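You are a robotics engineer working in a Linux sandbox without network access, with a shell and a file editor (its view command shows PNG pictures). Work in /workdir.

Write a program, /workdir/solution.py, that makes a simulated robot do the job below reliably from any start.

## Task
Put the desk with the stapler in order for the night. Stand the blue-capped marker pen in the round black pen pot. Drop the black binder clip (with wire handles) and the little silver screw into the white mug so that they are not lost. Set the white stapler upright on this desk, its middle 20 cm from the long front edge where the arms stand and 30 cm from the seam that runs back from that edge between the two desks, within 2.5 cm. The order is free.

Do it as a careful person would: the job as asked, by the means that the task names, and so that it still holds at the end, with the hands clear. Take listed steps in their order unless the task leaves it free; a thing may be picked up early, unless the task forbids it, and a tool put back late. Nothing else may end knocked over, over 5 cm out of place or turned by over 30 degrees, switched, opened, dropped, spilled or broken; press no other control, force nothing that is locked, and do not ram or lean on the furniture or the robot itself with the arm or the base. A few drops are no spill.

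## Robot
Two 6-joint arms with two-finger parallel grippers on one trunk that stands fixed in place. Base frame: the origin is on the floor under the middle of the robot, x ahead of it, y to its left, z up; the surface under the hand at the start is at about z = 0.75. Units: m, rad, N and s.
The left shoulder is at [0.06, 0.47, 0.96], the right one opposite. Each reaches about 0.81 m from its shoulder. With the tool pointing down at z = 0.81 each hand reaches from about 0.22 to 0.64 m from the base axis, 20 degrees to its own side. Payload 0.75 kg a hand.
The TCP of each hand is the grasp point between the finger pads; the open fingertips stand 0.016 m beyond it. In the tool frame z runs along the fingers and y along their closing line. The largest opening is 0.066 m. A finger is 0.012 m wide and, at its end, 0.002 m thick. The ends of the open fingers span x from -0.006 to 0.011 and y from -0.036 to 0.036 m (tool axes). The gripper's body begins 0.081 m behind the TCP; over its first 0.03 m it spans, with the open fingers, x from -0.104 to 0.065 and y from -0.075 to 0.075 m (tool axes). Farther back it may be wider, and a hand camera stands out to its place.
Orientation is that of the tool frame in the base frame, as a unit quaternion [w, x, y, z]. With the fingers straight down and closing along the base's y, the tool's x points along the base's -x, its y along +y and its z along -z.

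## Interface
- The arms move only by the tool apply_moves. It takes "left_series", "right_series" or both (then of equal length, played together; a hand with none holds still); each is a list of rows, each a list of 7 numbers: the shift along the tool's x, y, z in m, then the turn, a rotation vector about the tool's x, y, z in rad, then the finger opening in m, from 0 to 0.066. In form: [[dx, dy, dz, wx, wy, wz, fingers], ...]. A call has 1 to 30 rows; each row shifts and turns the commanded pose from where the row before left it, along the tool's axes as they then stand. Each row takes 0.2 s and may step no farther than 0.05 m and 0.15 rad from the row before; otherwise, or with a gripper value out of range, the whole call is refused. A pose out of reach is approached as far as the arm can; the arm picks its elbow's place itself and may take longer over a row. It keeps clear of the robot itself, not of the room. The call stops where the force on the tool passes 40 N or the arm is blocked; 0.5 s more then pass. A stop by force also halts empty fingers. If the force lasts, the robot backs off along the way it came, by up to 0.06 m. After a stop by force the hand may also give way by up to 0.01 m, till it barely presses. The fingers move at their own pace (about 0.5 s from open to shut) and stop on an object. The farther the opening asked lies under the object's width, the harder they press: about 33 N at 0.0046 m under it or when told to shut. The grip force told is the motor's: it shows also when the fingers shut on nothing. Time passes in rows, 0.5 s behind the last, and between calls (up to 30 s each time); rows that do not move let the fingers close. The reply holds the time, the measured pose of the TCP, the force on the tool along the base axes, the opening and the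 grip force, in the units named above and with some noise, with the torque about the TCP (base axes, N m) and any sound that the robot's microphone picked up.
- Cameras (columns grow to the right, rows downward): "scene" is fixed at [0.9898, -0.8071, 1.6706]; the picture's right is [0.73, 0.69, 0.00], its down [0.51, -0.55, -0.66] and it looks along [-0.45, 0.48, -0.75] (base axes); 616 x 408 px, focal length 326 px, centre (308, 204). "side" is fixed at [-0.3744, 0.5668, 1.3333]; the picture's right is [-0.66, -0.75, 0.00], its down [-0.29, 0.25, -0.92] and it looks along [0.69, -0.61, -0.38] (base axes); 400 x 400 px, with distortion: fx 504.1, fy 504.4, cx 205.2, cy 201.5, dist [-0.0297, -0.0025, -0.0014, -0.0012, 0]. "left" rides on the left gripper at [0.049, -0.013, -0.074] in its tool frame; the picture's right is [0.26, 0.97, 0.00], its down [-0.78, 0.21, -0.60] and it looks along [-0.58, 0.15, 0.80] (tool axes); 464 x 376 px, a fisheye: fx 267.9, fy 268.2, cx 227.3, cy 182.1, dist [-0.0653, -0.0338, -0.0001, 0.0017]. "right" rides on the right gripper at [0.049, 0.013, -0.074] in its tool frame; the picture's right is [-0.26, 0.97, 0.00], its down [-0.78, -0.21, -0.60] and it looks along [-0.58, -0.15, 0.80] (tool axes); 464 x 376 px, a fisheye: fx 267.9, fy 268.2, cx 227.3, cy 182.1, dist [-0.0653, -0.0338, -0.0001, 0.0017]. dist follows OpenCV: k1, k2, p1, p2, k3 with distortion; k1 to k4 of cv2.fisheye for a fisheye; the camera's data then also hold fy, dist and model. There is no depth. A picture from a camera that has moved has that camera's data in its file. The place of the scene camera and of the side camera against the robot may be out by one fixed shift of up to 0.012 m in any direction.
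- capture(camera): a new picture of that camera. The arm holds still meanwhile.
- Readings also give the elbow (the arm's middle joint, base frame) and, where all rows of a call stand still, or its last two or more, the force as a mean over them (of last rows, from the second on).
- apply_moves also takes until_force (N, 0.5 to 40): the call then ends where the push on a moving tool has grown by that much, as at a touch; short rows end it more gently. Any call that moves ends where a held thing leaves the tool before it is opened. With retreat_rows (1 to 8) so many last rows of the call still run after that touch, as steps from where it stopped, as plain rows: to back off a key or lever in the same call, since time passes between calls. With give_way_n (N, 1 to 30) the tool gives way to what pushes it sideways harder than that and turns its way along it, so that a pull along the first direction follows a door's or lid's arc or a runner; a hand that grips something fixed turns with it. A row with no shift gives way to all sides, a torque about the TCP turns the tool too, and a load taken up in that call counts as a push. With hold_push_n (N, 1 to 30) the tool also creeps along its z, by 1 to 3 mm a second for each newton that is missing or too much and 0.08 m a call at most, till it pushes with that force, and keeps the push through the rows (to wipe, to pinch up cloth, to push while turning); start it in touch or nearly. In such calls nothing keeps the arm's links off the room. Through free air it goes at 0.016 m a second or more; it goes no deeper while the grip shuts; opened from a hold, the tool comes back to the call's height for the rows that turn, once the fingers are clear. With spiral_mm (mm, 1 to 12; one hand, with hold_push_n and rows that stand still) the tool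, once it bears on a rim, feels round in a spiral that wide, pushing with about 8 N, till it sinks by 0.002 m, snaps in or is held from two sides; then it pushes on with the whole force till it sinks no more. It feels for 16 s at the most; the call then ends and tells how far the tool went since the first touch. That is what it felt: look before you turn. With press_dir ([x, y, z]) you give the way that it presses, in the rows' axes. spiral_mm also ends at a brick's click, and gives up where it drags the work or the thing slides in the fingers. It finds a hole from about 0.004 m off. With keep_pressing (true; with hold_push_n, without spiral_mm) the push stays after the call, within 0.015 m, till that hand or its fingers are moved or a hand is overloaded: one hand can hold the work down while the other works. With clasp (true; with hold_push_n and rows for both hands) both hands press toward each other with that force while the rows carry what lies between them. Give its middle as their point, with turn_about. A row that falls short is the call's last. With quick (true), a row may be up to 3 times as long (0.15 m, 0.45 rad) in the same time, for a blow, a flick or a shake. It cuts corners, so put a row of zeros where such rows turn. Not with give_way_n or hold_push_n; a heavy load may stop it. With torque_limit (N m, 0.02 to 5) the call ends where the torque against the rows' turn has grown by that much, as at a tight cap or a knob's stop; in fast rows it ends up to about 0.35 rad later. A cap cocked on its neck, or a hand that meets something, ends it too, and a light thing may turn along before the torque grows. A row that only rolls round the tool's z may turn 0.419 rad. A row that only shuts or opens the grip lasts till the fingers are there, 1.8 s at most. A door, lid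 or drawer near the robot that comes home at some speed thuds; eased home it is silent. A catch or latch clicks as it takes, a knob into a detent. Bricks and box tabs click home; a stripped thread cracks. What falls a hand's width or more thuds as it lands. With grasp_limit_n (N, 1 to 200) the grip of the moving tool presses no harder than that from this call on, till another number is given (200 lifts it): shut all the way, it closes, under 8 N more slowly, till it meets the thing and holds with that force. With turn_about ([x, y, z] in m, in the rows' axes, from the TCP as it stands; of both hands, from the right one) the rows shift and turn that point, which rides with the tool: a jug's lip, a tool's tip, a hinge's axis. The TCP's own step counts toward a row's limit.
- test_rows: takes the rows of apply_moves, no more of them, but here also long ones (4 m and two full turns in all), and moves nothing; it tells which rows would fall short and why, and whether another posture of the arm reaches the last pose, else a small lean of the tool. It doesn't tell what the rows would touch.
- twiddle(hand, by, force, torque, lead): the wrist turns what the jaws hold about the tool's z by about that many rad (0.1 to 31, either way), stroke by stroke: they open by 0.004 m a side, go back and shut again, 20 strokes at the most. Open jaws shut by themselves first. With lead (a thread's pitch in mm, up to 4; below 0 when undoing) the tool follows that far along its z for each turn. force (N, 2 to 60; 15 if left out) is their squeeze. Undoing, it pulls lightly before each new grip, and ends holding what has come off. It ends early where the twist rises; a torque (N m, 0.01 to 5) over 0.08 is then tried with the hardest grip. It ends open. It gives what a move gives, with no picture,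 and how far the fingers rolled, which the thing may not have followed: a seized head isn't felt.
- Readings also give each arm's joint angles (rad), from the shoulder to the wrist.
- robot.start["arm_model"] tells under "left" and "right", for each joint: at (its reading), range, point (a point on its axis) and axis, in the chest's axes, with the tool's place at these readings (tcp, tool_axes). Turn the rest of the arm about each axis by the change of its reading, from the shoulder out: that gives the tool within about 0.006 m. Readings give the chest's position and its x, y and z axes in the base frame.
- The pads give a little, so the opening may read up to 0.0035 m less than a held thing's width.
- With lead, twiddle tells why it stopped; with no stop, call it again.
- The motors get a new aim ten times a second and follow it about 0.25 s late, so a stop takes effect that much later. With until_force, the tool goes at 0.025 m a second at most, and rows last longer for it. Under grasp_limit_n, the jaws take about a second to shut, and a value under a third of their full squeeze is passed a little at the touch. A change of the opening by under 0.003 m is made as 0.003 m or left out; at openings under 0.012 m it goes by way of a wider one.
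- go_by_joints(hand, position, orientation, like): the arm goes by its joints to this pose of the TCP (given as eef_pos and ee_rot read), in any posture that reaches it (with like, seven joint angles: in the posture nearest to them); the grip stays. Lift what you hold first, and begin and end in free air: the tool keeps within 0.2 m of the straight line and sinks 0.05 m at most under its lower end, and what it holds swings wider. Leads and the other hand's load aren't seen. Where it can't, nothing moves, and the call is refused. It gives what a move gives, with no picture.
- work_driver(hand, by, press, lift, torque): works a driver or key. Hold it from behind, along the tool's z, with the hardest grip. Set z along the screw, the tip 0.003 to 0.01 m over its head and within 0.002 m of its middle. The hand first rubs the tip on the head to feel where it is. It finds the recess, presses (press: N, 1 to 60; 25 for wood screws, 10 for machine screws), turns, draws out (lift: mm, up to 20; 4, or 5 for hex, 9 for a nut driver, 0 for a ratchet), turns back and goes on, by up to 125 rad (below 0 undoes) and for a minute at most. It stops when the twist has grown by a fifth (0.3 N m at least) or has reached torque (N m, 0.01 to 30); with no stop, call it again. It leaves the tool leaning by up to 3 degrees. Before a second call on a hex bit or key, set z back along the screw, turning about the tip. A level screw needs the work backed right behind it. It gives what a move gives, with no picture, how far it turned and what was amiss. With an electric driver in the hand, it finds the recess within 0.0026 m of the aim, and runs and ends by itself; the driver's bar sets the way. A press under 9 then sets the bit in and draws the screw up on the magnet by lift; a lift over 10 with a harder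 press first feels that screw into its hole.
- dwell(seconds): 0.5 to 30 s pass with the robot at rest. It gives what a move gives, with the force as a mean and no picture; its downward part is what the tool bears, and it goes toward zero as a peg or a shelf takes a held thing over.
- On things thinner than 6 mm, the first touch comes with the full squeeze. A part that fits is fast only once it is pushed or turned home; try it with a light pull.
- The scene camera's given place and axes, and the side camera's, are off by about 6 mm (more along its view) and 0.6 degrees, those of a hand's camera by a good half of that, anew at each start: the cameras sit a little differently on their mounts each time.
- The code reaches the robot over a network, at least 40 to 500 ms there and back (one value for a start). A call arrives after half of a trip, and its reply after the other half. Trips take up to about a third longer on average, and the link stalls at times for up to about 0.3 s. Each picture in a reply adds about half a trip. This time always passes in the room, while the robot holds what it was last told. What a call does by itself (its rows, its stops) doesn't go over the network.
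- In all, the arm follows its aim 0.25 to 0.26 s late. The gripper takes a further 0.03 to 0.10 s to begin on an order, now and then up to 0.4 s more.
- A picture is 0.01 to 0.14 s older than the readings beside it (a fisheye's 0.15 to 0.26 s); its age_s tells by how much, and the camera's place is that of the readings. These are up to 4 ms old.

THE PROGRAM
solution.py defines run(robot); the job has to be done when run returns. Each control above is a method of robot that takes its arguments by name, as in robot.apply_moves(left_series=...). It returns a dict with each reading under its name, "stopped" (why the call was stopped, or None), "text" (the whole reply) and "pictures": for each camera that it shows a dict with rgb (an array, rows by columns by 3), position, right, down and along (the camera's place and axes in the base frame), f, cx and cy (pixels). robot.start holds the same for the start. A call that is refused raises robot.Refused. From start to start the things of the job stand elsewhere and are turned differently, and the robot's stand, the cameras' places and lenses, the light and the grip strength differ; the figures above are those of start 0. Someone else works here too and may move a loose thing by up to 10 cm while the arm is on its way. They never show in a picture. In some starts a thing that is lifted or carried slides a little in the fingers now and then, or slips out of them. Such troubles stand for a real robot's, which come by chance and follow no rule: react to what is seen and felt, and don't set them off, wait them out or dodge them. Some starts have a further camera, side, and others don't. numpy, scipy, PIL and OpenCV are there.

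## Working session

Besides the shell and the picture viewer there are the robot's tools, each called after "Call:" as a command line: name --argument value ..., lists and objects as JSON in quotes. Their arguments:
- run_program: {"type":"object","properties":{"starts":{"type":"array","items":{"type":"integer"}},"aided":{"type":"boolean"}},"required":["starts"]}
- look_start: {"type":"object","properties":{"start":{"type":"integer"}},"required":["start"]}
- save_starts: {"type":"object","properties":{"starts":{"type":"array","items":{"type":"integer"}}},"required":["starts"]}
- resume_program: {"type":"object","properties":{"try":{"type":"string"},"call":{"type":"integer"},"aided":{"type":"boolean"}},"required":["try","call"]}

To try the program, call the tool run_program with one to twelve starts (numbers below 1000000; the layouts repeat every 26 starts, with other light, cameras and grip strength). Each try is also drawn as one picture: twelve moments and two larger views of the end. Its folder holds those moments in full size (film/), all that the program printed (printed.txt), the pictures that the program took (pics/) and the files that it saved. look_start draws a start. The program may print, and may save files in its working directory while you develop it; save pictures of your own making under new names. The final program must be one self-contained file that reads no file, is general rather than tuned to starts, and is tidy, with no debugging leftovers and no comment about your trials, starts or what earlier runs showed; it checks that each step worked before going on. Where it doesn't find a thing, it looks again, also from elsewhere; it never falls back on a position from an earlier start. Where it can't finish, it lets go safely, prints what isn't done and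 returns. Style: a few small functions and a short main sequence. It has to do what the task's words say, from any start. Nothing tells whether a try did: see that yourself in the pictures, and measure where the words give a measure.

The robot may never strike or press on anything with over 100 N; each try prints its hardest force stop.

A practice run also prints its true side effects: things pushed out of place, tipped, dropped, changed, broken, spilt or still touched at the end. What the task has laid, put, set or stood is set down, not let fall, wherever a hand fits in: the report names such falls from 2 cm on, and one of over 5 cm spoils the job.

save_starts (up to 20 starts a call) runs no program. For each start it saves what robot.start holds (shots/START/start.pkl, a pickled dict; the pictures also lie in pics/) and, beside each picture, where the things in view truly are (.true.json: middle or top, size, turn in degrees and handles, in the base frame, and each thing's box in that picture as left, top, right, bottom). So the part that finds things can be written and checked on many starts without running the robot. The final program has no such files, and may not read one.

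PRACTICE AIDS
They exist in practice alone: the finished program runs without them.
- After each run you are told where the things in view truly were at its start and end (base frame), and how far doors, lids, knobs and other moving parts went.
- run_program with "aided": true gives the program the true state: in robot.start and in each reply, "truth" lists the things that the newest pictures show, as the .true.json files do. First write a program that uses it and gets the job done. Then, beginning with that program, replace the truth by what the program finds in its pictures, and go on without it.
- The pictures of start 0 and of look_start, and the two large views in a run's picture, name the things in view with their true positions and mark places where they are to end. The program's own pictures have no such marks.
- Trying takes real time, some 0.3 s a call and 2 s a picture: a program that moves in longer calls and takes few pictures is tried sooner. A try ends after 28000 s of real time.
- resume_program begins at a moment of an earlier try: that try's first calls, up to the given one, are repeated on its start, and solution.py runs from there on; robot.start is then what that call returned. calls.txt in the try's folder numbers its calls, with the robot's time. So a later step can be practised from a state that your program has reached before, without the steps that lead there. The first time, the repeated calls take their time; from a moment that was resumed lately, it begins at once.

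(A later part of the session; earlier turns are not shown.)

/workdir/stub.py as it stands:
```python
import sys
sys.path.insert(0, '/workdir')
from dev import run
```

View /workdir/v/a.png

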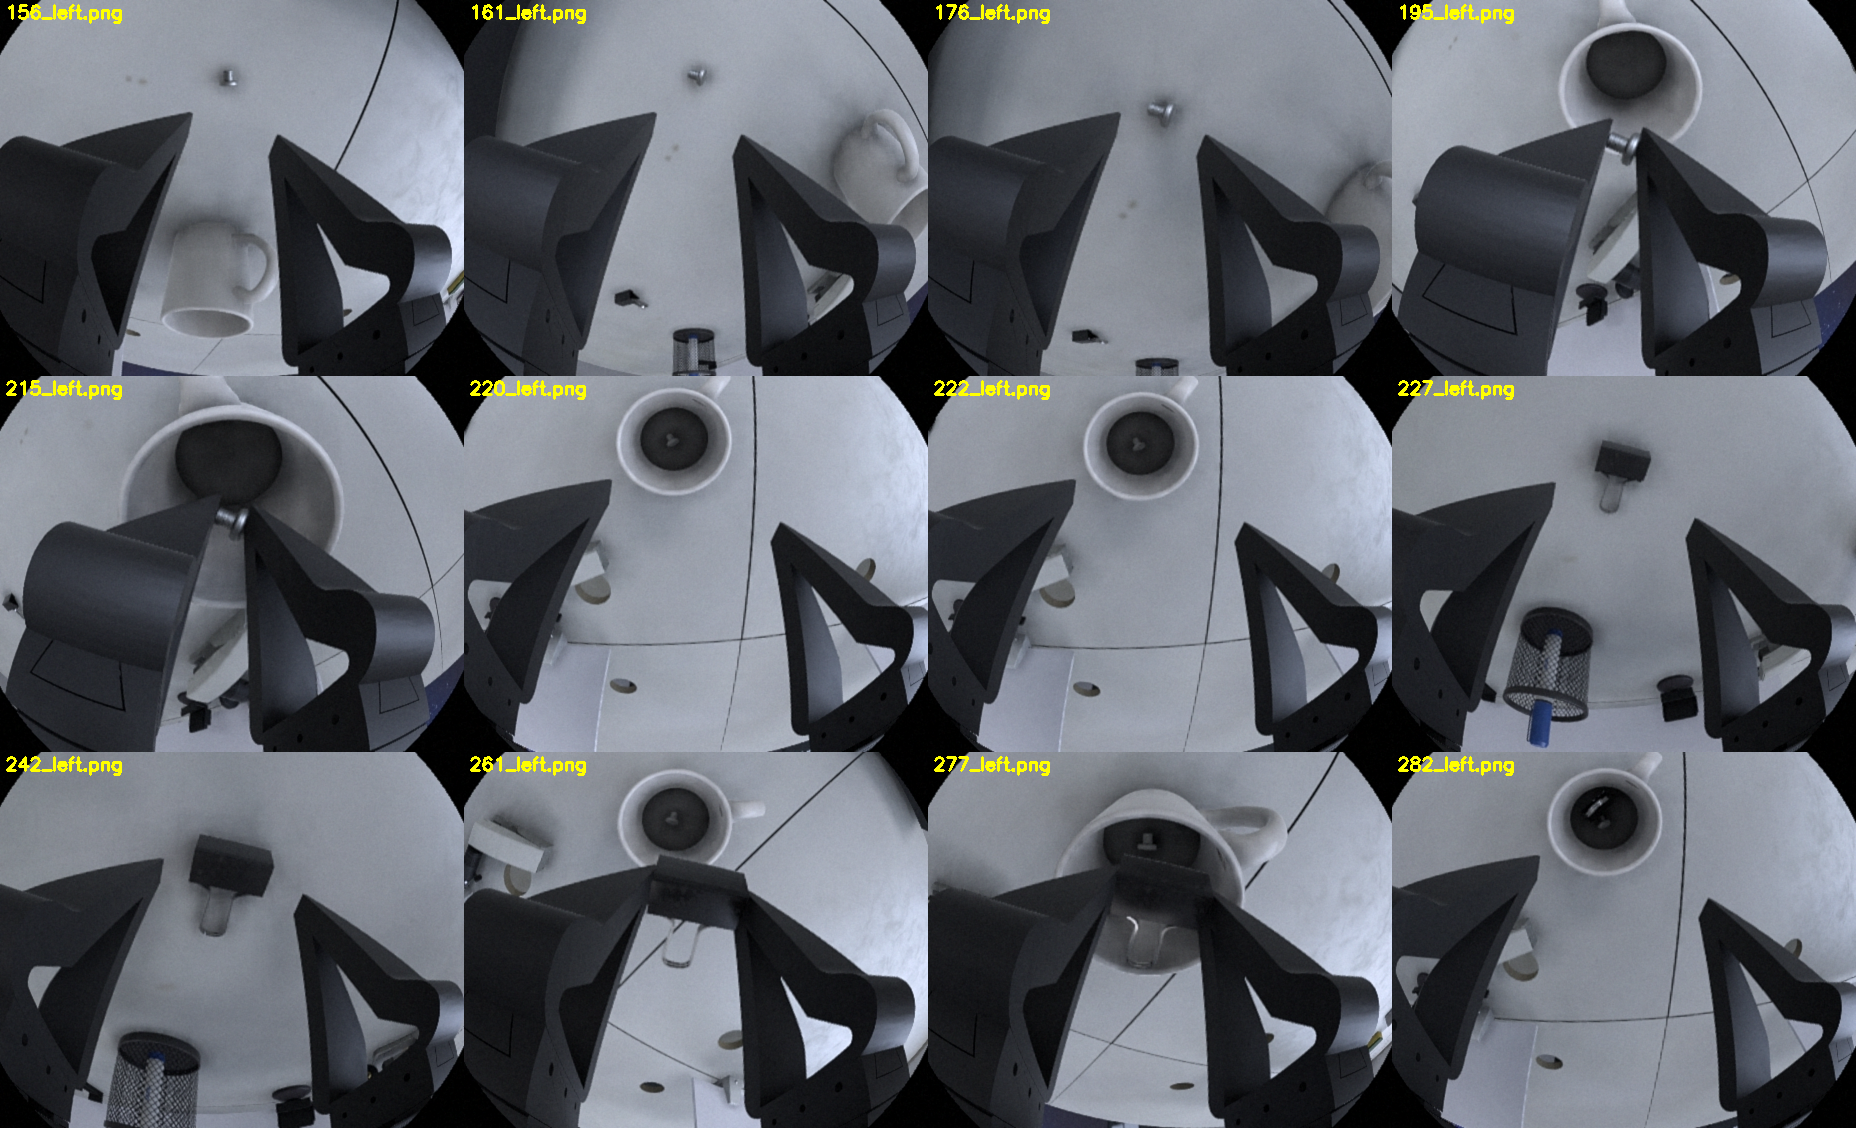

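View /workdir/runs/031_start17/film.png

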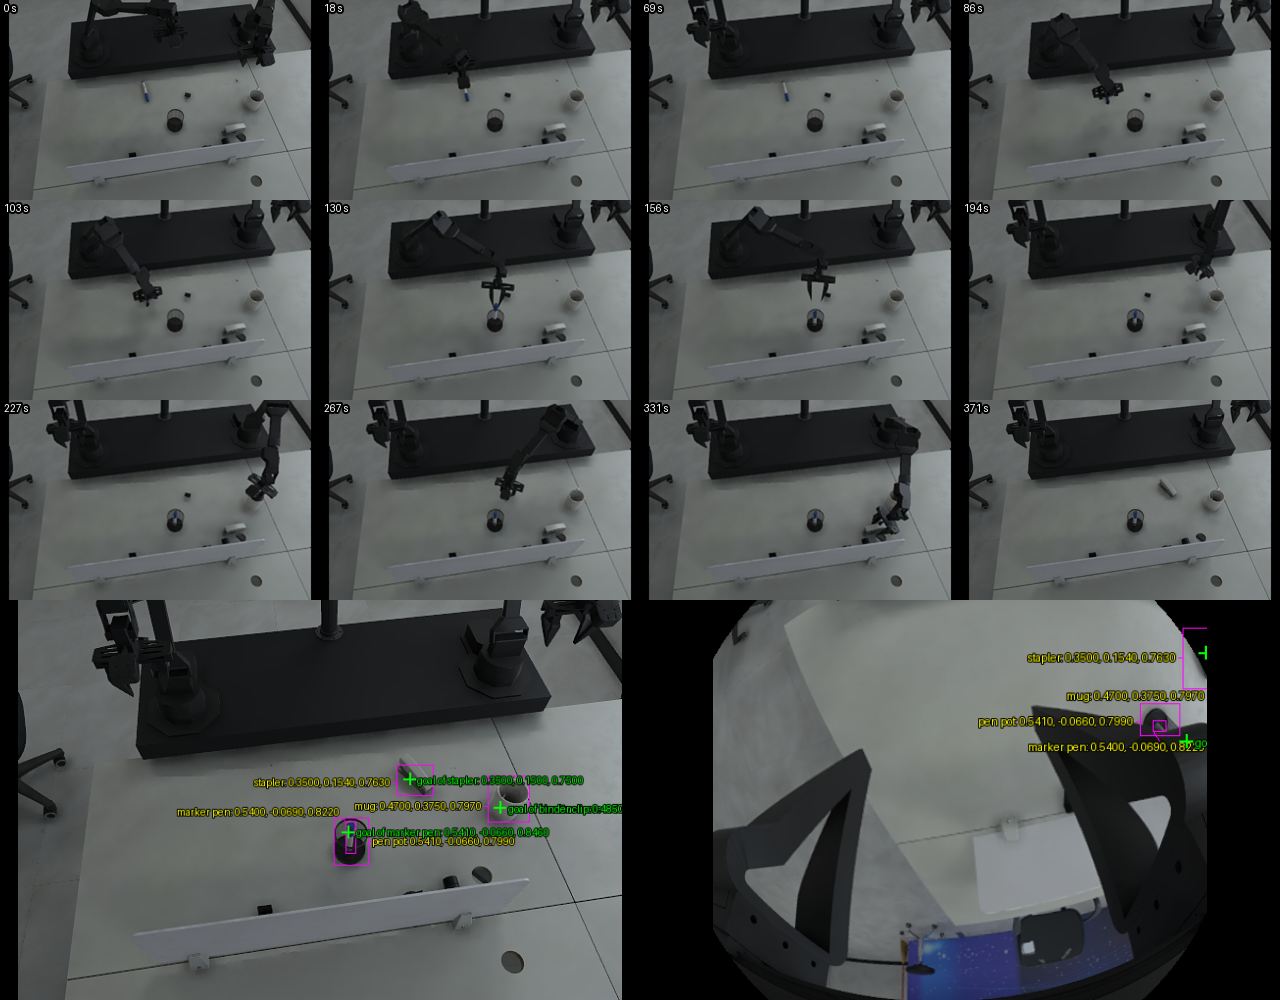

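Call:
run_program --starts '[21,22,23,24,25]' --aided false

```text
start 21: the program ran to its end; ended at 477 s after 319 calls; force stops 0; side effects: none; picture: runs/032_start21/film.png
truly, at the start (base frame, m): marker pen middle [0.264, -0.078, 0.759], turned 144.0 degrees; pen pot middle [0.508, 0.023, 0.799], turned -8.0 degrees; furniture screw middle [0.301, 0.302, 0.756], turned -158.0 degrees; mug middle [0.533, 0.421, 0.797], turned -166.0 degrees; binder clip middle [0.333, 0.13, 0.758], turned -163.0 degrees; stapler middle [0.619, 0.226, 0.763], turned -81.0 degrees; front right desk top [0.44, -0.1, 0.75], turned -90.0 degrees
truly, at the end (base frame, m): marker pen middle [0.513, 0.03, 0.822], turned 27.0 degrees; pen pot middle [0.508, 0.023, 0.799], turned -8.0 degrees; furniture screw middle [0.554, 0.399, 0.761], turned -127.0 degrees; mug middle [0.533, 0.421, 0.797], turned -166.0 degrees; binder clip middle [0.547, 0.42, 0.765], turned 157.0 degrees; stapler middle [0.349, 0.197, 0.763], turned -165.0 degrees; front right desk top [0.44, -0.1, 0.75], turned -90.0 degrees; stapler arm middle [0.347, 0.197, 0.792], turned to 0.0 degrees (shut 0.0, open 7.0)
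truly, parts that move: stapler arm turns from 0 (shut) to 7 (open) degrees: 0 at the start, 0 to 0 on the way, 0 at the end; staple magazine turns from 0 (shut) to 6 (open) degrees: -0 at the start, -0 to -0 on the way, -0 at the end; ball head thumb screw turns from 0 (shut) to 180 (open) degrees: 0 at the start, 0 to 0 on the way, 0 at the end; phone stand cradle turns from 0 (shut) to 50 (open) degrees: 0 at the start, 0 to 0 on the way, 0 at the end; ball head camera plate turns from 0 (shut) to 120 (open) degrees: -0 at the start, -0 to -0 on the way, -0 at the end; clamp jaw slides from 0 (shut) to 32 (open) mm: -0 at the start, -0 to -0 on the way, -0 at the end

start 22: the program ran to its end; ended at 540 s after 366 calls; force stops 0; side effects: none; picture: runs/032_start22/film.png
truly, at the start (base frame, m): marker pen middle [0.308, -0.19, 0.759], turned 159.0 degrees; pen pot middle [0.597, -0.125, 0.799], turned 77.0 degrees; furniture screw middle [0.282, 0.209, 0.756], turned -148.0 degrees; mug middle [0.515, 0.178, 0.797], turned 19.0 degrees; binder clip middle [0.389, 0.06, 0.758], turned -30.0 degrees; stapler middle [0.636, 0.126, 0.763], turned -81.0 degrees; front right desk top [0.44, -0.15, 0.75], turned -90.0 degrees; stapler arm middle [0.636, 0.124, 0.792], turned to 0.0 degrees (shut 0.0, open 7.0); staple magazine middle [0.636, 0.127, 0.771], turned to -0.0 degrees (shut 0.0, open 6.0)
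truly, at the end (base frame, m): marker pen middle [0.612, -0.128, 0.822], turned 170.0 degrees; pen pot middle [0.597, -0.125, 0.799], turned 77.0 degrees; furniture screw middle [0.522, 0.169, 0.761], turned -154.0 degrees; mug middle [0.513, 0.179, 0.797], turned 17.0 degrees; binder clip middle [0.481, 0.173, 0.782], turned -67.0 degrees; stapler middle [0.346, 0.152, 0.763], turned -74.0 degrees; front right desk top [0.44, -0.15, 0.75], turned -90.0 degrees
truly, parts that move: stapler arm turns from 0 (shut) to 7 (open) degrees: 0 at the start, 0 to 0 on the way, 0 at the end; staple magazine turns from 0 (shut) to 6 (open) degrees: -0 at the start, -0 to -0 on the way, -0 at the end; ball head thumb screw turns from 0 (shut) to 180 (open) degrees: 0 at the start, 0 to 0 on the way, 0 at the end; phone stand cradle turns from 0 (shut) to 50 (open) degrees: 0 at the start, 0 to 0 on the way, 0 at the end; ball head camera plate turns from 0 (shut) to 120 (open) degrees: -0 at the start, -0 to -0 on the way, 0 at the end; clamp jaw slides from 0 (shut) to 32 (open) mm: -0 at the start, -0 to -0 on the way, -0 at the end
the pen is not where it was

start 23: the program ran to its end; ended at 400 s after 315 calls; force stops 0; side effects: none; picture: runs/032_start23/film.png
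truly, at the start (base frame, m): marker pen middle [0.295, -0.064, 0.759], turned -112.0 degrees; pen pot middle [0.612, -0.08, 0.799], turned -127.0 degrees; furniture screw middle [0.246, 0.349, 0.756], turned 173.0 degrees; mug middle [0.496, 0.189, 0.797], turned -62.0 degrees; binder clip middle [0.373, 0.036, 0.758], turned 103.0 degrees; stapler middle [0.625, 0.281, 0.763], turned -81.0 degrees; front right desk top [0.44, -0.1, 0.75], turned -90.0 degrees; stapler arm middle [0.625, 0.28, 0.792], turned to 0.0 degrees (shut 0.0, open 7.0); staple magazine middle [0.624, 0.283, 0.771], turned to -0.0 degrees (shut 0.0, open 6.0); camera ball head middle [0.694, 0.211, 0.767], turned -90.0 degrees
truly, at the end (base frame, m): marker pen middle [0.615, -0.081, 0.822], turned -64.0 degrees; pen pot middle [0.612, -0.08, 0.799], turned -127.0 degrees; furniture screw middle [0.503, 0.209, 0.761], turned 27.0 degrees; mug middle [0.496, 0.189, 0.797], turned -62.0 degrees; binder clip middle [0.485, 0.203, 0.77], turned 144.0 degrees; stapler middle [0.353, 0.199, 0.763], turned -90.0 degrees; front right desk top [0.44, -0.1, 0.75], turned -90.0 degrees; stapler arm middle [0.353, 0.197, 0.792], turned to 0.0 degrees (shut 0.0, open 7.0)
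truly, parts that move: stapler arm turns from 0 (shut) to 7 (open) degrees: 0 at the start, 0 to 0 on the way, 0 at the end; staple magazine turns from 0 (shut) to 6 (open) degrees: -0 at the start, -0 to -0 on the way, -0 at the end; ball head thumb screw turns from 0 (shut) to 180 (open) degrees: 0 at the start, 0 to 0 on the way, 0 at the end; phone stand cradle turns from 0 (shut) to 50 (open) degrees: 0 at the start, 0 to 0 on the way, 0 at the end; ball head camera plate turns from 0 (shut) to 120 (open) degrees: -0 at the start, -0 to -0 on the way, -0 at the end; clamp jaw slides from 0 (shut) to 32 (open) mm: -0 at the start, -0 to -0 on the way, -0 at the end

start 24: the program ran to its end; ended at 516 s after 386 calls; force stops 0; side effects: none; picture: runs/032_start24/film.png
truly, at the start (base frame, m): marker pen middle [0.325, -0.079, 0.759], turned -125.0 degrees; pen pot middle [0.448, -0.148, 0.799], turned -59.0 degrees; furniture screw middle [0.369, 0.374, 0.756], turned 87.0 degrees; mug middle [0.491, 0.208, 0.797], turned -169.0 degrees; binder clip middle [0.365, 0.093, 0.758], turned 15.0 degrees; stapler middle [0.619, 0.13, 0.763], turned -81.0 degrees; front right desk top [0.44, -0.15, 0.75], turned -90.0 degrees; stapler arm middle [0.619, 0.129, 0.792], turned to 0.0 degrees (shut 0.0, open 7.0); phone stand cradle middle [0.708, 0.062, 0.787], turned to 0.0 degrees (shut 0.0, open 50.0)
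truly, at the end (base frame, m): marker pen middle [0.447, -0.149, 0.822], turned -51.0 degrees; pen pot middle [0.448, -0.148, 0.799], turned -59.0 degrees; furniture screw middle [0.511, 0.222, 0.761], turned -85.0 degrees; mug middle [0.491, 0.208, 0.797], turned -169.0 degrees; binder clip middle [0.511, 0.21, 0.765], turned -87.0 degrees; stapler middle [0.351, 0.146, 0.763], turned -76.0 degrees; front right desk top [0.44, -0.15, 0.75], turned -90.0 degrees
truly, parts that move: stapler arm turns from 0 (shut) to 7 (open) degrees: 0 at the start, 0 to 0 on the way, 0 at the end; phone stand cradle turns from 0 (shut) to 50 (open) degrees: 0 at the start, 0 to 0 on the way, 0 at the end; staple magazine turns from 0 (shut) to 6 (open) degrees: -0 at the start, -0 to -0 on the way, -0 at the end; ball head thumb screw turns from 0 (shut) to 180 (open) degrees: 0 at the start, 0 to 0 on the way, 0 at the end; ball head camera plate turns from 0 (shut) to 120 (open) degrees: -0 at the start, -0 to -0 on the way, -0 at the end; clamp jaw slides from 0 (shut) to 32 (open) mm: -0 at the start, -0 to -0 on the way, -0 at the end
the stapler is not in the fingers (opening 0.000 m)

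start 25: the program ran to its end; ended at 536 s after 395 calls; force stops 0; side effects: none; picture: runs/032_start25/film.png
truly, at the start (base frame, m): marker pen middle [0.344, 0.043, 0.759], turned 61.0 degrees; pen pot middle [0.459, -0.073, 0.799], turned -94.0 degrees; furniture screw middle [0.443, 0.338, 0.756], turned 28.0 degrees; mug middle [0.596, 0.332, 0.797], turned -35.0 degrees; binder clip middle [0.463, 0.04, 0.758], turned 46.0 degrees; stapler middle [0.674, 0.14, 0.763], turned -81.0 degrees; front right desk top [0.49, -0.1, 0.75], turned -90.0 degrees
truly, at the end (base frame, m): marker pen middle [0.464, -0.078, 0.822], turned -50.0 degrees; pen pot middle [0.459, -0.073, 0.799], turned -94.0 degrees; furniture screw middle [0.588, 0.361, 0.761], turned -171.0 degrees; mug middle [0.596, 0.332, 0.797], turned -35.0 degrees; binder clip middle [0.583, 0.325, 0.782], turned 69.0 degrees; stapler middle [0.4, 0.205, 0.763], turned -152.0 degrees; front right desk top [0.49, -0.1, 0.75], turned -90.0 degrees
truly, parts that move: stapler arm turns from 0 (shut) to 7 (open) degrees: 0 at the start, 0 to 0 on the way, 0 at the end; staple magazine turns from 0 (shut) to 6 (open) degrees: -0 at the start, -0 to -0 on the way, -0 at the end; ball head thumb screw turns from 0 (shut) to 180 (open) degrees: 0 at the start, 0 to 0 on the way, 0 at the end; ball head camera plate turns from 0 (shut) to 120 (open) degrees: -0 at the start, -0 to -0 on the way, -0 at the end; phone stand cradle turns from 0 (shut) to 50 (open) degrees: 0 at the start, 0 to 0 on the way, 0 at the end; clamp jaw slides from 0 (shut) to 32 (open) mm: -0 at the start, -0 to -0 on the way, -0 at the end
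the pen is not where it was
```

```bash
cd /workdir && for r in 031_start20 032_start22 032_start24 032_start25; do echo $r; ls runs/$r/pics | grep png | sed 's/.png//;s/_left/l/;s/_right/r/' | tr '\n' ' '; echo; done; ls runs/032_start24 runs/032_start24/film
```

```text
031_start20
000l 000r 000_scene 000_side 003l 006l 008l 010l 012l 015l 020r 022r 025r 027r 029r 032r 038l 043l 047r 053r 068r 092r 133r 142r 146l 150l 156l 171l 190l 209l 215l 217l 222l 236l 256l 272l 278l 281l 284l 287l 293l 301l 303l 305l 307l 309l 311l 316r 318r 320r 322r 324r 326r 331l 334l 336l 340l 393l 395l 398l 
032_start22
000l 000r 000_scene 000_side 003l 006l 008l 010l 013l 015l 020r 023r 025r 027r 030r 032r 039l 044l 049r 058r 073r 085r 090l 092l 095l 097l 099l 101l 106r 108r 111r 113r 115r 117r 122r 137r 159r 200r 210r 215l 219l 225l 240l 259l 278l 283l 285l 290l 303l 322l 338l 344l 346l 349l 351l 355l 400l 402l 404l 
032_start24
000l 000r 000_scene 000_side 003l 006l 008l 010l 013l 015l 020r 022r 025r 027r 029r 032r 038l 043l 048r 053r 070r 094r 136r 145r 150l 155l 169l 189l 208l 214l 216l 222l 236l 255l 271l 279l 281l 283l 286l 293l 329l 331l 333l 335l 337l 339l 343r 346r 348r 350r 352r 354r 359l 362l 364l 369l 421l 424l 426l 
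032_start25
000l 000r 000_scene 000_side 003l 006l 008l 010l 013l 015l 020r 022r 025r 027r 029r 032r 038l 046l 051r 060l 076l 088r 093l 095l 097l 100l 102l 104l 109r 111r 113r 116r 118r 120r 128l 144l 166l 208l 217r 222l 230l 239l 252l 273l 293l 298l 300l 305l 319l 338l 354l 359l 361l 366l 372l 378l 430l 432l 434l 
runs/032_start24:
calls.txt
film
film.png
pics
printed.txt
solution.py

runs/032_start24/film:
00_0s.png
01_23s.png
02_74s.png
03_91s.png
04_115s.png
05_145s.png
06_182s.png
07_228s.png
08_283s.png
09_332s.png
10_428s.png
11_516s.png
```

View /workdir/runs/032_start24/film.png

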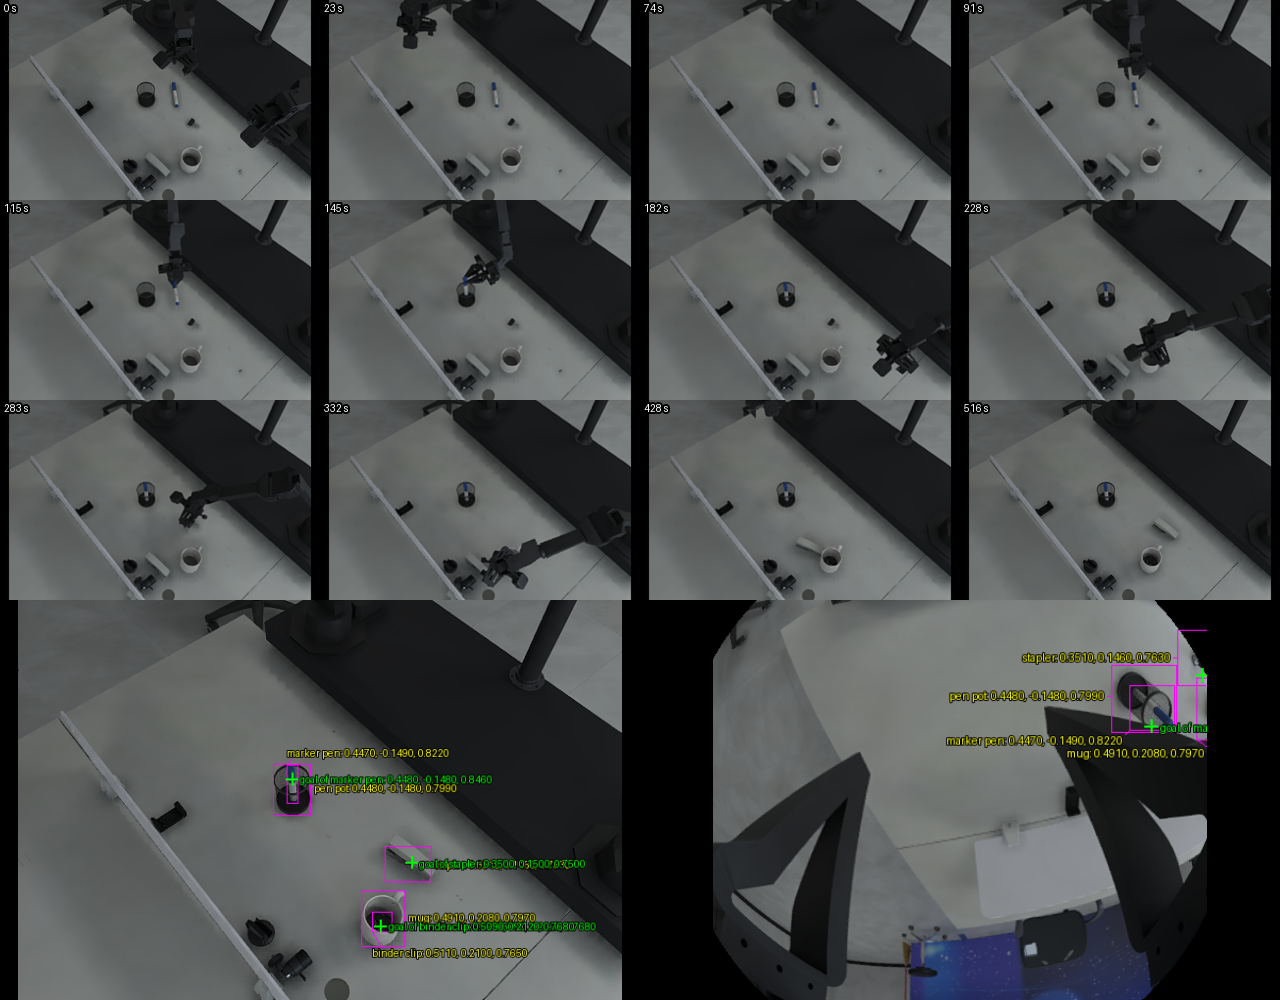

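```bash
cd /workdir && python - <<'E'
import cv2,numpy as np
rows={'031_start20':['284_left','287_left','293_left','336_left'],'032_start22':['049_right','058_right','073_right','085_right'],'032_start24':['283_left','286_left','293_left','362_left'],'032_start25':['051_right','060_left','076_left','088_right']}
out=[]
for r,fs in rows.items():
    ims=[]
    for f in fs:
        im=cv2.imread(f'runs/{r}/pics/{f}.png'); cv2.putText(im,r[4:]+' '+f,(5,18),0,0.6,(0,255,255),2); ims.append(im)
    out.append(np.hstack(ims))
cv2.imwrite('v/a.png',np.vstack(out))
E
sed -n 255,296p runs/032_start24/calls.txt | tr '\n' ';'
```

```text
255 327.8 s go_by_joints;256 329.4 s go_by_joints;257 330.4 s go_by_joints;258 331.9 s apply_moves;259 332.1 s capture;260 333.2 s apply_moves;261 334.3 s apply_moves;262 335.5 s apply_moves;263 336.6 s apply_moves;264 337.7 s apply_moves;265 338.7 s apply_moves;266 339.8 s apply_moves;267 340.9 s apply_moves;268 342.0 s apply_moves;269 343.0 s apply_moves;270 344.1 s apply_moves;271 345.1 s apply_moves;272 346.3 s apply_moves;273 347.4 s apply_moves;274 348.4 s apply_moves;275 349.6 s apply_moves;276 350.7 s apply_moves;277 351.8 s apply_moves;278 352.9 s apply_moves;279 353.9 s apply_moves;280 355.0 s apply_moves;281 356.1 s apply_moves;282 357.1 s apply_moves;283 358.2 s apply_moves;284 359.3 s apply_moves;285 360.9 s apply_moves;286 362.4 s apply_moves;287 364.7 s apply_moves;288 366.3 s apply_moves;289 367.6 s apply_moves;290 368.7 s go_by_joints;291 370.5 s go_by_joints;292 372.3 s go_by_joints;293 372.4 s capture;294 374.4 s go_by_joints;295 374.5 s capture;296 376.4 s go_by_joints;
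```

View /workdir/v/a.png

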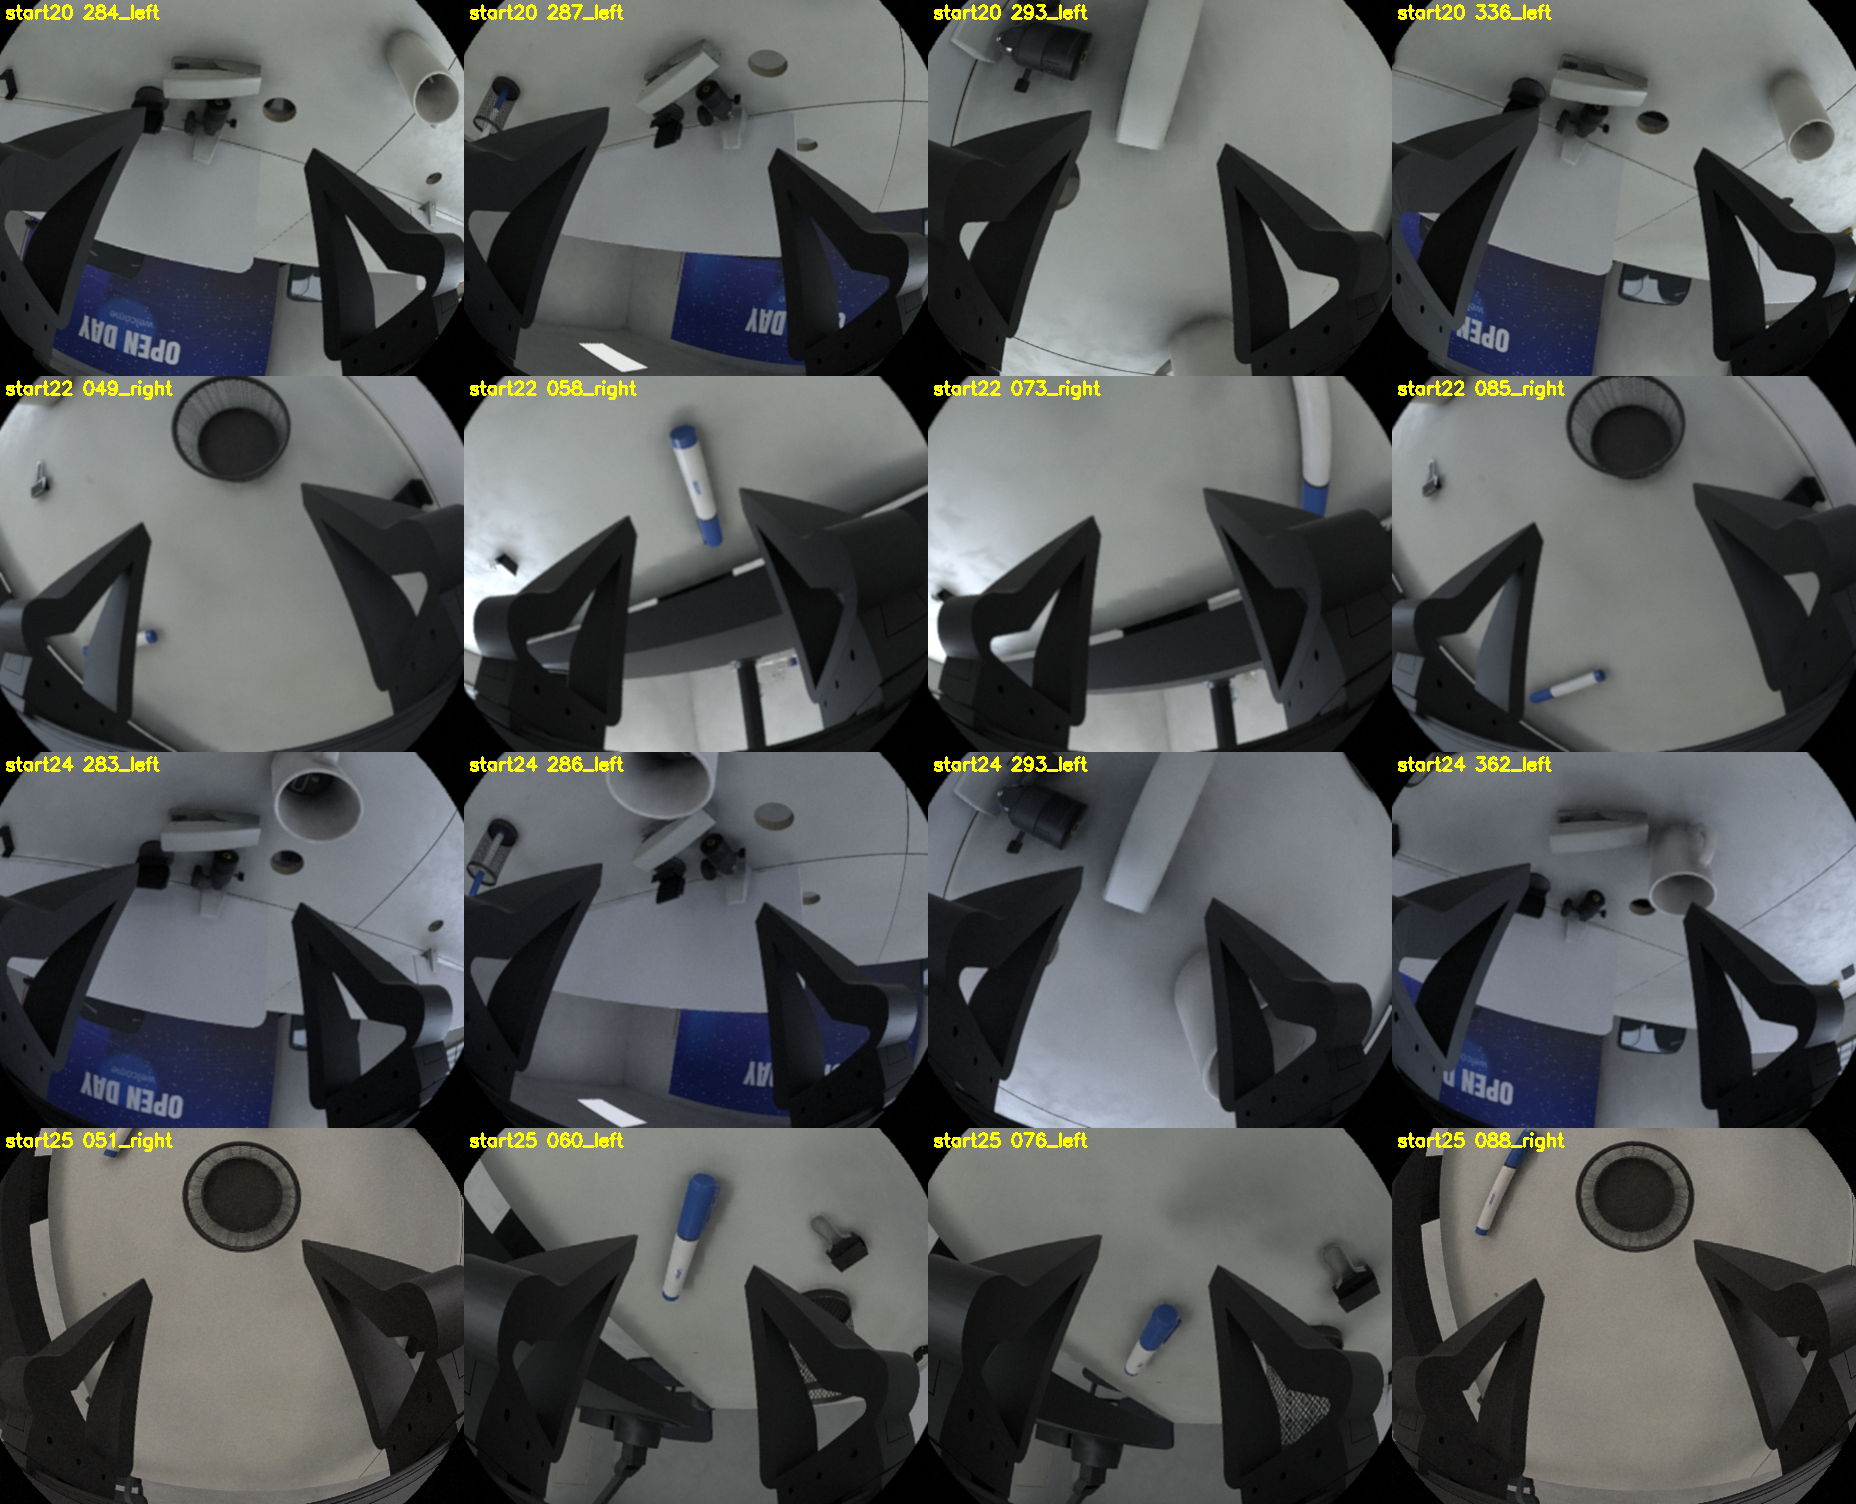

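```bash
cd /workdir && cmp sol.py solution.py && cp sol.py final_10of10.py && cp stub.py solution.py; ls runs | sed 's/.*start//' | sort -n | uniq | tr '\n' ' '
```

```text
0 1 2 3 4 5 6 7 8 9 10 11 12 13 14 15 16 17 18 19 20 21 22 23 24 25 27 28 35 36 38 39 40 41 52 53 54 55 56 57 58 59 60 61 62 63 64 65 66 67 78 79 80 82 84 85 90 92 104 105 106 107 109 111 112 118 132 136 137 139 141 142 143 144 157 158 160 163 166 169 170 171 196 
```

Call:
run_program --starts '[20,224,227,230,231,233]' --aided true

```text
start 20: the program ran to its end; ended at 1267 s after 800 calls; force stops 0; side effects: none; picture: runs/033_start20/film.png
truly, at the start (base frame, m): marker pen middle [0.276, -0.123, 0.759], turned 143.0 degrees; pen pot middle [0.411, -0.238, 0.799], turned 29.0 degrees; furniture screw middle [0.283, 0.378, 0.756], turned 116.0 degrees; mug middle [0.433, 0.333, 0.797], turned 50.0 degrees; binder clip middle [0.428, 0.016, 0.758], turned -78.0 degrees; stapler middle [0.568, 0.093, 0.763], turned -81.0 degrees; front right desk top [0.39, -0.2, 0.75], turned -90.0 degrees; stapler arm middle [0.568, 0.092, 0.792], turned to 0.0 degrees (shut 0.0, open 7.0); staple magazine middle [0.567, 0.095, 0.771], turned to -0.0 degrees (shut 0.0, open 6.0); phone stand cradle middle [0.658, 0.012, 0.787], turned to 0.0 degrees (shut 0.0, open 50.0); phone stand middle [0.654, 0.009, 0.76], turned -81.0 degrees; ball head thumb screw middle [0.646, 0.139, 0.768], turned to 0.0 degrees (shut 0.0, open 180.0); camera ball head middle [0.644, 0.111, 0.767], turned -90.0 degrees; ball head camera plate middle [0.667, 0.092, 0.767], turned to -0.0 degrees (shut 0.0, open 120.0)
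truly, at the end (base frame, m): marker pen middle [0.369, -0.181, 0.811], turned -62.0 degrees; pen pot middle [0.413, -0.237, 0.799], turned 29.0 degrees; furniture screw middle [0.4, 0.311, 0.761], turned 107.0 degrees; mug middle [0.433, 0.333, 0.797], turned 50.0 degrees; binder clip middle [0.419, 0.326, 0.782], turned -58.0 degrees; stapler middle [0.286, 0.101, 0.763], turned -149.0 degrees; front right desk top [0.39, -0.2, 0.75], turned -90.0 degrees; stapler arm middle [0.285, 0.1, 0.792], turned to -0.0 degrees (shut 0.0, open 7.0); staple magazine middle [0.288, 0.102, 0.771], turned to -0.0 degrees (shut 0.0, open 6.0); camera ball head middle [0.644, 0.111, 0.767], turned -90.0 degrees; ball head thumb screw middle [0.646, 0.139, 0.768], turned to 0.0 degrees (shut 0.0, open 180.0); ball head camera plate middle [0.667, 0.092, 0.767], turned to -0.0 degrees (shut 0.0, open 120.0); phone stand cradle middle [0.658, 0.012, 0.787], turned to 0.0 degrees (shut 0.0, open 50.0)
truly, parts that move: stapler arm turns from 0 (shut) to 7 (open) degrees: 0 at the start, 0 to 0.4 on the way, -0 at the end; staple magazine turns from 0 (shut) to 6 (open) degrees: -0 at the start, -0 to 2.5 on the way, -0 at the end; phone stand cradle turns from 0 (shut) to 50 (open) degrees: 0 at the start, 0 to 0 on the way, 0 at the end; ball head thumb screw turns from 0 (shut) to 180 (open) degrees: 0 at the start, 0 to 0 on the way, 0 at the end; ball head camera plate turns from 0 (shut) to 120 (open) degrees: -0 at the start, -0 to -0 on the way, -0 at the end; clamp jaw slides from 0 (shut) to 32 (open) mm: -0 at the start, -0 to -0 on the way, -0 at the end
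the right arm was stopped: stopped (right hand): the held thing left the tool; the commanded pose is now the measured one
the pen is not where it was
the pen is not where it was
the pen is not where it was
the pen was not found
the pen was not found
mp
    there = self.arrived(self.robot.go_by_joints(**goal), aim)
                         ~~~~~~~~~~~~~~~~~~~~~~~^^^^^^^^
  File "/workdir/dev.py", line 12, in call
    if s.n>=BUDGET: raise RuntimeError('call budget')
                    ^^^^^^^^^^^^^^^^^^^^^^^^^^^^^^^^^
RuntimeError: call budget

start 224: the program ran to its end; ended at 392 s after 318 calls; force stops 0; side effects: none; picture: runs/033_start224/film.png
truly, at the start (base frame, m): marker pen middle [0.283, -0.051, 0.759], turned 44.0 degrees; pen pot middle [0.48, -0.257, 0.799], turned -51.0 degrees; furniture screw middle [0.223, 0.201, 0.756], turned -73.0 degrees; mug middle [0.382, 0.258, 0.797], turned -146.0 degrees; binder clip middle [0.461, 0.122, 0.758], turned 104.0 degrees; stapler middle [0.569, 0.056, 0.763], turned -81.0 degrees; front right desk top [0.39, -0.2, 0.75], turned -90.0 degrees; stapler arm middle [0.569, 0.055, 0.792], turned to 0.0 degrees (shut 0.0, open 7.0); staple magazine middle [0.568, 0.058, 0.771], turned to -0.0 degrees (shut 0.0, open 6.0); camera ball head middle [0.644, 0.111, 0.767], turned -90.0 degrees; ball head thumb screw middle [0.646, 0.139, 0.768], turned to 0.0 degrees (shut 0.0, open 180.0); phone stand cradle middle [0.658, 0.012, 0.787], turned to 0.0 degrees (shut 0.0, open 50.0); phone stand middle [0.654, 0.009, 0.76], turned -81.0 degrees; ball head camera plate middle [0.667, 0.092, 0.767], turned to -0.0 degrees (shut 0.0, open 120.0)
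truly, at the end (base frame, m): marker pen middle [0.483, -0.259, 0.822], turned -18.0 degrees; pen pot middle [0.48, -0.257, 0.799], turned -51.0 degrees; furniture screw middle [0.385, 0.245, 0.763], turned 127.0 degrees; mug middle [0.382, 0.258, 0.797], turned -146.0 degrees; binder clip middle [0.396, 0.276, 0.782], turned 64.0 degrees; stapler middle [0.297, 0.101, 0.763], turned -165.0 degrees; front right desk top [0.39, -0.2, 0.75], turned -90.0 degrees
truly, parts that move: stapler arm turns from 0 (shut) to 7 (open) degrees: 0 at the start, 0 to 0 on the way, 0 at the end; staple magazine turns from 0 (shut) to 6 (open) degrees: -0 at the start, -0 to -0 on the way, -0 at the end; ball head thumb screw turns from 0 (shut) to 180 (open) degrees: 0 at the start, 0 to 0 on the way, 0 at the end; phone stand cradle turns from 0 (shut) to 50 (open) degrees: 0 at the start, 0 to 0 on the way, 0 at the end; ball head camera plate turns from 0 (shut) to 120 (open) degrees: -0 at the start, -0 to -0 on the way, -0 at the end; clamp jaw slides from 0 (shut) to 32 (open) mm: -0 at the start, -0 to -0 on the way, -0 at the end

start 227: the program ran to its end; ended at 1213 s after 800 calls; force stops 0; side effects: none; picture: runs/033_start227/film.png
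truly, at the start (base frame, m): marker pen middle [0.277, -0.043, 0.759], turned 59.0 degrees; pen pot middle [0.579, -0.029, 0.799], turned -25.0 degrees; furniture screw middle [0.246, 0.437, 0.756], turned -33.0 degrees; mug middle [0.395, 0.429, 0.797], turned -108.0 degrees; binder clip middle [0.385, 0.138, 0.758], turned 27.0 degrees; stapler middle [0.622, 0.191, 0.763], turned -81.0 degrees; front right desk top [0.44, -0.1, 0.75], turned -90.0 degrees; stapler arm middle [0.622, 0.19, 0.792], turned to 0.0 degrees (shut 0.0, open 7.0); staple magazine middle [0.621, 0.193, 0.771], turned to -0.0 degrees (shut 0.0, open 6.0); ball head thumb screw middle [0.696, 0.24, 0.768], turned to 0.0 degrees (shut 0.0, open 180.0); camera ball head middle [0.693, 0.211, 0.767], turned -90.0 degrees
truly, at the end (base frame, m): marker pen middle [0.577, -0.028, 0.821], turned -14.0 degrees; pen pot middle [0.579, -0.029, 0.799], turned -25.0 degrees; mug middle [0.341, 0.404, 0.797], turned -119.0 degrees; binder clip middle [0.343, 0.407, 0.782], turned 23.0 degrees; stapler middle [0.353, 0.202, 0.763], turned -150.0 degrees; front right desk top [0.44, -0.1, 0.75], turned -90.0 degrees; stapler arm middle [0.352, 0.201, 0.792], turned to 0.0 degrees (shut 0.0, open 7.0)
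truly, parts that move: stapler arm turns from 0 (shut) to 7 (open) degrees: 0 at the start, 0 to 0 on the way, 0 at the end; staple magazine turns from 0 (shut) to 6 (open) degrees: -0 at the start, -0 to -0 on the way, -0 at the end; ball head thumb screw turns from 0 (shut) to 180 (open) degrees: 0 at the start, 0 to 0 on the way, 0 at the end; phone stand cradle turns from 0 (shut) to 50 (open) degrees: 0 at the start, 0 to 0 on the way, 0 at the end; ball head camera plate turns from 0 (shut) to 120 (open) degrees: -0 at the start, -0 to -0 on the way, -0 at the end; clamp jaw slides from 0 (shut) to 32 (open) mm: -0 at the start, -0 to -0 on the way, -0 at the end
the screw is not in the fingers (opening 0.000 m)
the screw is not in the fingers (opening 0.003 m)
the left arm was stopped: stopped in row 1 (left hand): the held thing left the tool; the commanded pose is now the measured one
the screw is not where it was
the screw is not where it was
the screw was not found
f, self.robot.capture(camera=self.name)["pictures"][self.name])
                      ~~~~~~~~~~~~~~~~~~^^^^^^^^^^^^^^^^^^
  File "/workdir/dev.py", line 12, in call
    if s.n>=BUDGET: raise RuntimeError('call budget')
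                    ^^^^^^^^^^^^^^^^^^^^^^^^^^^^^^^^^
RuntimeError: call budget

start 230: the program ran to its end; ended at 436 s after 326 calls; force stops 0; side effects: none; picture: runs/033_start230/film.png
truly, at the start (base frame, m): marker pen middle [0.308, -0.19, 0.759], turned 159.0 degrees; pen pot middle [0.597, -0.125, 0.799], turned 77.0 degrees; furniture screw middle [0.282, 0.209, 0.756], turned -148.0 degrees; mug middle [0.515, 0.178, 0.797], turned 19.0 degrees; binder clip middle [0.389, 0.06, 0.758], turned -30.0 degrees; stapler middle [0.636, 0.126, 0.763], turned -81.0 degrees; front right desk top [0.44, -0.15, 0.75], turned -90.0 degrees; stapler arm middle [0.636, 0.124, 0.792], turned to 0.0 degrees (shut 0.0, open 7.0); staple magazine middle [0.636, 0.127, 0.771], turned to -0.0 degrees (shut 0.0, open 6.0)
truly, at the end (base frame, m): marker pen middle [0.602, -0.125, 0.822], turned -13.0 degrees; pen pot middle [0.597, -0.125, 0.799], turned 77.0 degrees; furniture screw middle [0.476, 0.182, 0.761], turned -89.0 degrees; mug middle [0.515, 0.178, 0.797], turned 19.0 degrees; binder clip middle [0.498, 0.185, 0.782], turned -43.0 degrees; stapler middle [0.345, 0.15, 0.763], turned -106.0 degrees; front right desk top [0.44, -0.15, 0.75], turned -90.0 degrees
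truly, parts that move: stapler arm turns from 0 (shut) to 7 (open) degrees: 0 at the start, 0 to 0 on the way, 0 at the end; staple magazine turns from 0 (shut) to 6 (open) degrees: -0 at the start, -0 to -0 on the way, -0 at the end; ball head thumb screw turns from 0 (shut) to 180 (open) degrees: 0 at the start, 0 to 0 on the way, 0 at the end; phone stand cradle turns from 0 (shut) to 50 (open) degrees: 0 at the start, 0 to 0 on the way, 0 at the end; ball head camera plate turns from 0 (shut) to 120 (open) degrees: -0 at the start, -0 to -0 on the way, 0 at the end; clamp jaw slides from 0 (shut) to 32 (open) mm: -0 at the start, -0 to -0 on the way, -0 at the end

start 231: the program ran to its end; ended at 373 s after 312 calls; force stops 0; side effects: none; picture: runs/033_start231/film.png
truly, at the start (base frame, m): marker pen middle [0.295, -0.064, 0.759], turned -112.0 degrees; pen pot middle [0.612, -0.08, 0.799], turned -127.0 degrees; furniture screw middle [0.246, 0.349, 0.756], turned 173.0 degrees; mug middle [0.496, 0.189, 0.797], turned -62.0 degrees; binder clip middle [0.373, 0.036, 0.758], turned 103.0 degrees; stapler middle [0.625, 0.281, 0.763], turned -81.0 degrees; front right desk top [0.44, -0.1, 0.75], turned -90.0 degrees
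truly, at the end (base frame, m): marker pen middle [0.62, -0.076, 0.822], turned 33.0 degrees; pen pot middle [0.612, -0.08, 0.799], turned -126.0 degrees; furniture screw middle [0.498, 0.184, 0.761], turned -123.0 degrees; mug middle [0.496, 0.189, 0.797], turned -62.0 degrees; binder clip middle [0.484, 0.205, 0.765], turned 105.0 degrees; stapler middle [0.357, 0.199, 0.763], turned -92.0 degrees; front right desk top [0.44, -0.1, 0.75], turned -90.0 degrees; stapler arm middle [0.357, 0.197, 0.792], turned to 0.0 degrees (shut 0.0, open 7.0)
truly, parts that move: stapler arm turns from 0 (shut) to 7 (open) degrees: 0 at the start, -0.2 to 0.3 on the way, 0 at the end; staple magazine turns from 0 (shut) to 6 (open) degrees: -0 at the start, -0 to 0.9 on the way, -0 at the end; ball head thumb screw turns from 0 (shut) to 180 (open) degrees: 0 at the start, 0 to 0 on the way, 0 at the end; phone stand cradle turns from 0 (shut) to 50 (open) degrees: 0 at the start, 0 to 0 on the way, 0 at the end; ball head camera plate turns from 0 (shut) to 120 (open) degrees: -0 at the start, -0 to -0 on the way, -0 at the end; clamp jaw slides from 0 (shut) to 32 (open) mm: -0 at the start, -0 to -0 on the way, -0 at the end

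start 233: the program ran to its end; ended at 398 s after 335 calls; force stops 0; side effects: none; picture: runs/033_start233/film.png
truly, at the start (base frame, m): marker pen middle [0.344, 0.043, 0.759], turned 61.0 degrees; pen pot middle [0.459, -0.073, 0.799], turned -94.0 degrees; furniture screw middle [0.443, 0.338, 0.756], turned 28.0 degrees; mug middle [0.596, 0.332, 0.797], turned -35.0 degrees; binder clip middle [0.463, 0.04, 0.758], turned 46.0 degrees; stapler middle [0.674, 0.14, 0.763], turned -81.0 degrees; front right desk top [0.49, -0.1, 0.75], turned -90.0 degrees; stapler arm middle [0.674, 0.139, 0.792], turned to 0.0 degrees (shut 0.0, open 7.0)
truly, at the end (base frame, m): marker pen middle [0.459, -0.076, 0.822], turned 40.0 degrees; pen pot middle [0.459, -0.073, 0.799], turned -94.0 degrees; mug middle [0.596, 0.332, 0.797], turned -35.0 degrees; binder clip middle [0.595, 0.352, 0.782], turned 74.0 degrees; stapler middle [0.402, 0.202, 0.763], turned -152.0 degrees; front right desk top [0.49, -0.1, 0.75], turned -90.0 degrees
truly, parts that move: stapler arm turns from 0 (shut) to 7 (open) degrees: 0 at the start, 0 to 0 on the way, 0 at the end; staple magazine turns from 0 (shut) to 6 (open) degrees: -0 at the start, -0 to -0 on the way, -0 at the end; ball head thumb screw turns from 0 (shut) to 180 (open) degrees: 0 at the start, 0 to 0 on the way, 0 at the end; ball head camera plate turns from 0 (shut) to 120 (open) degrees: -0 at the start, -0 to -0 on the way, -0 at the end; phone stand cradle turns from 0 (shut) to 50 (open) degrees: 0 at the start, 0 to 0 on the way, 0 at the end; clamp jaw slides from 0 (shut) to 32 (open) mm: -0 at the start, -0 to -0 on the way, -0 at the end
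```

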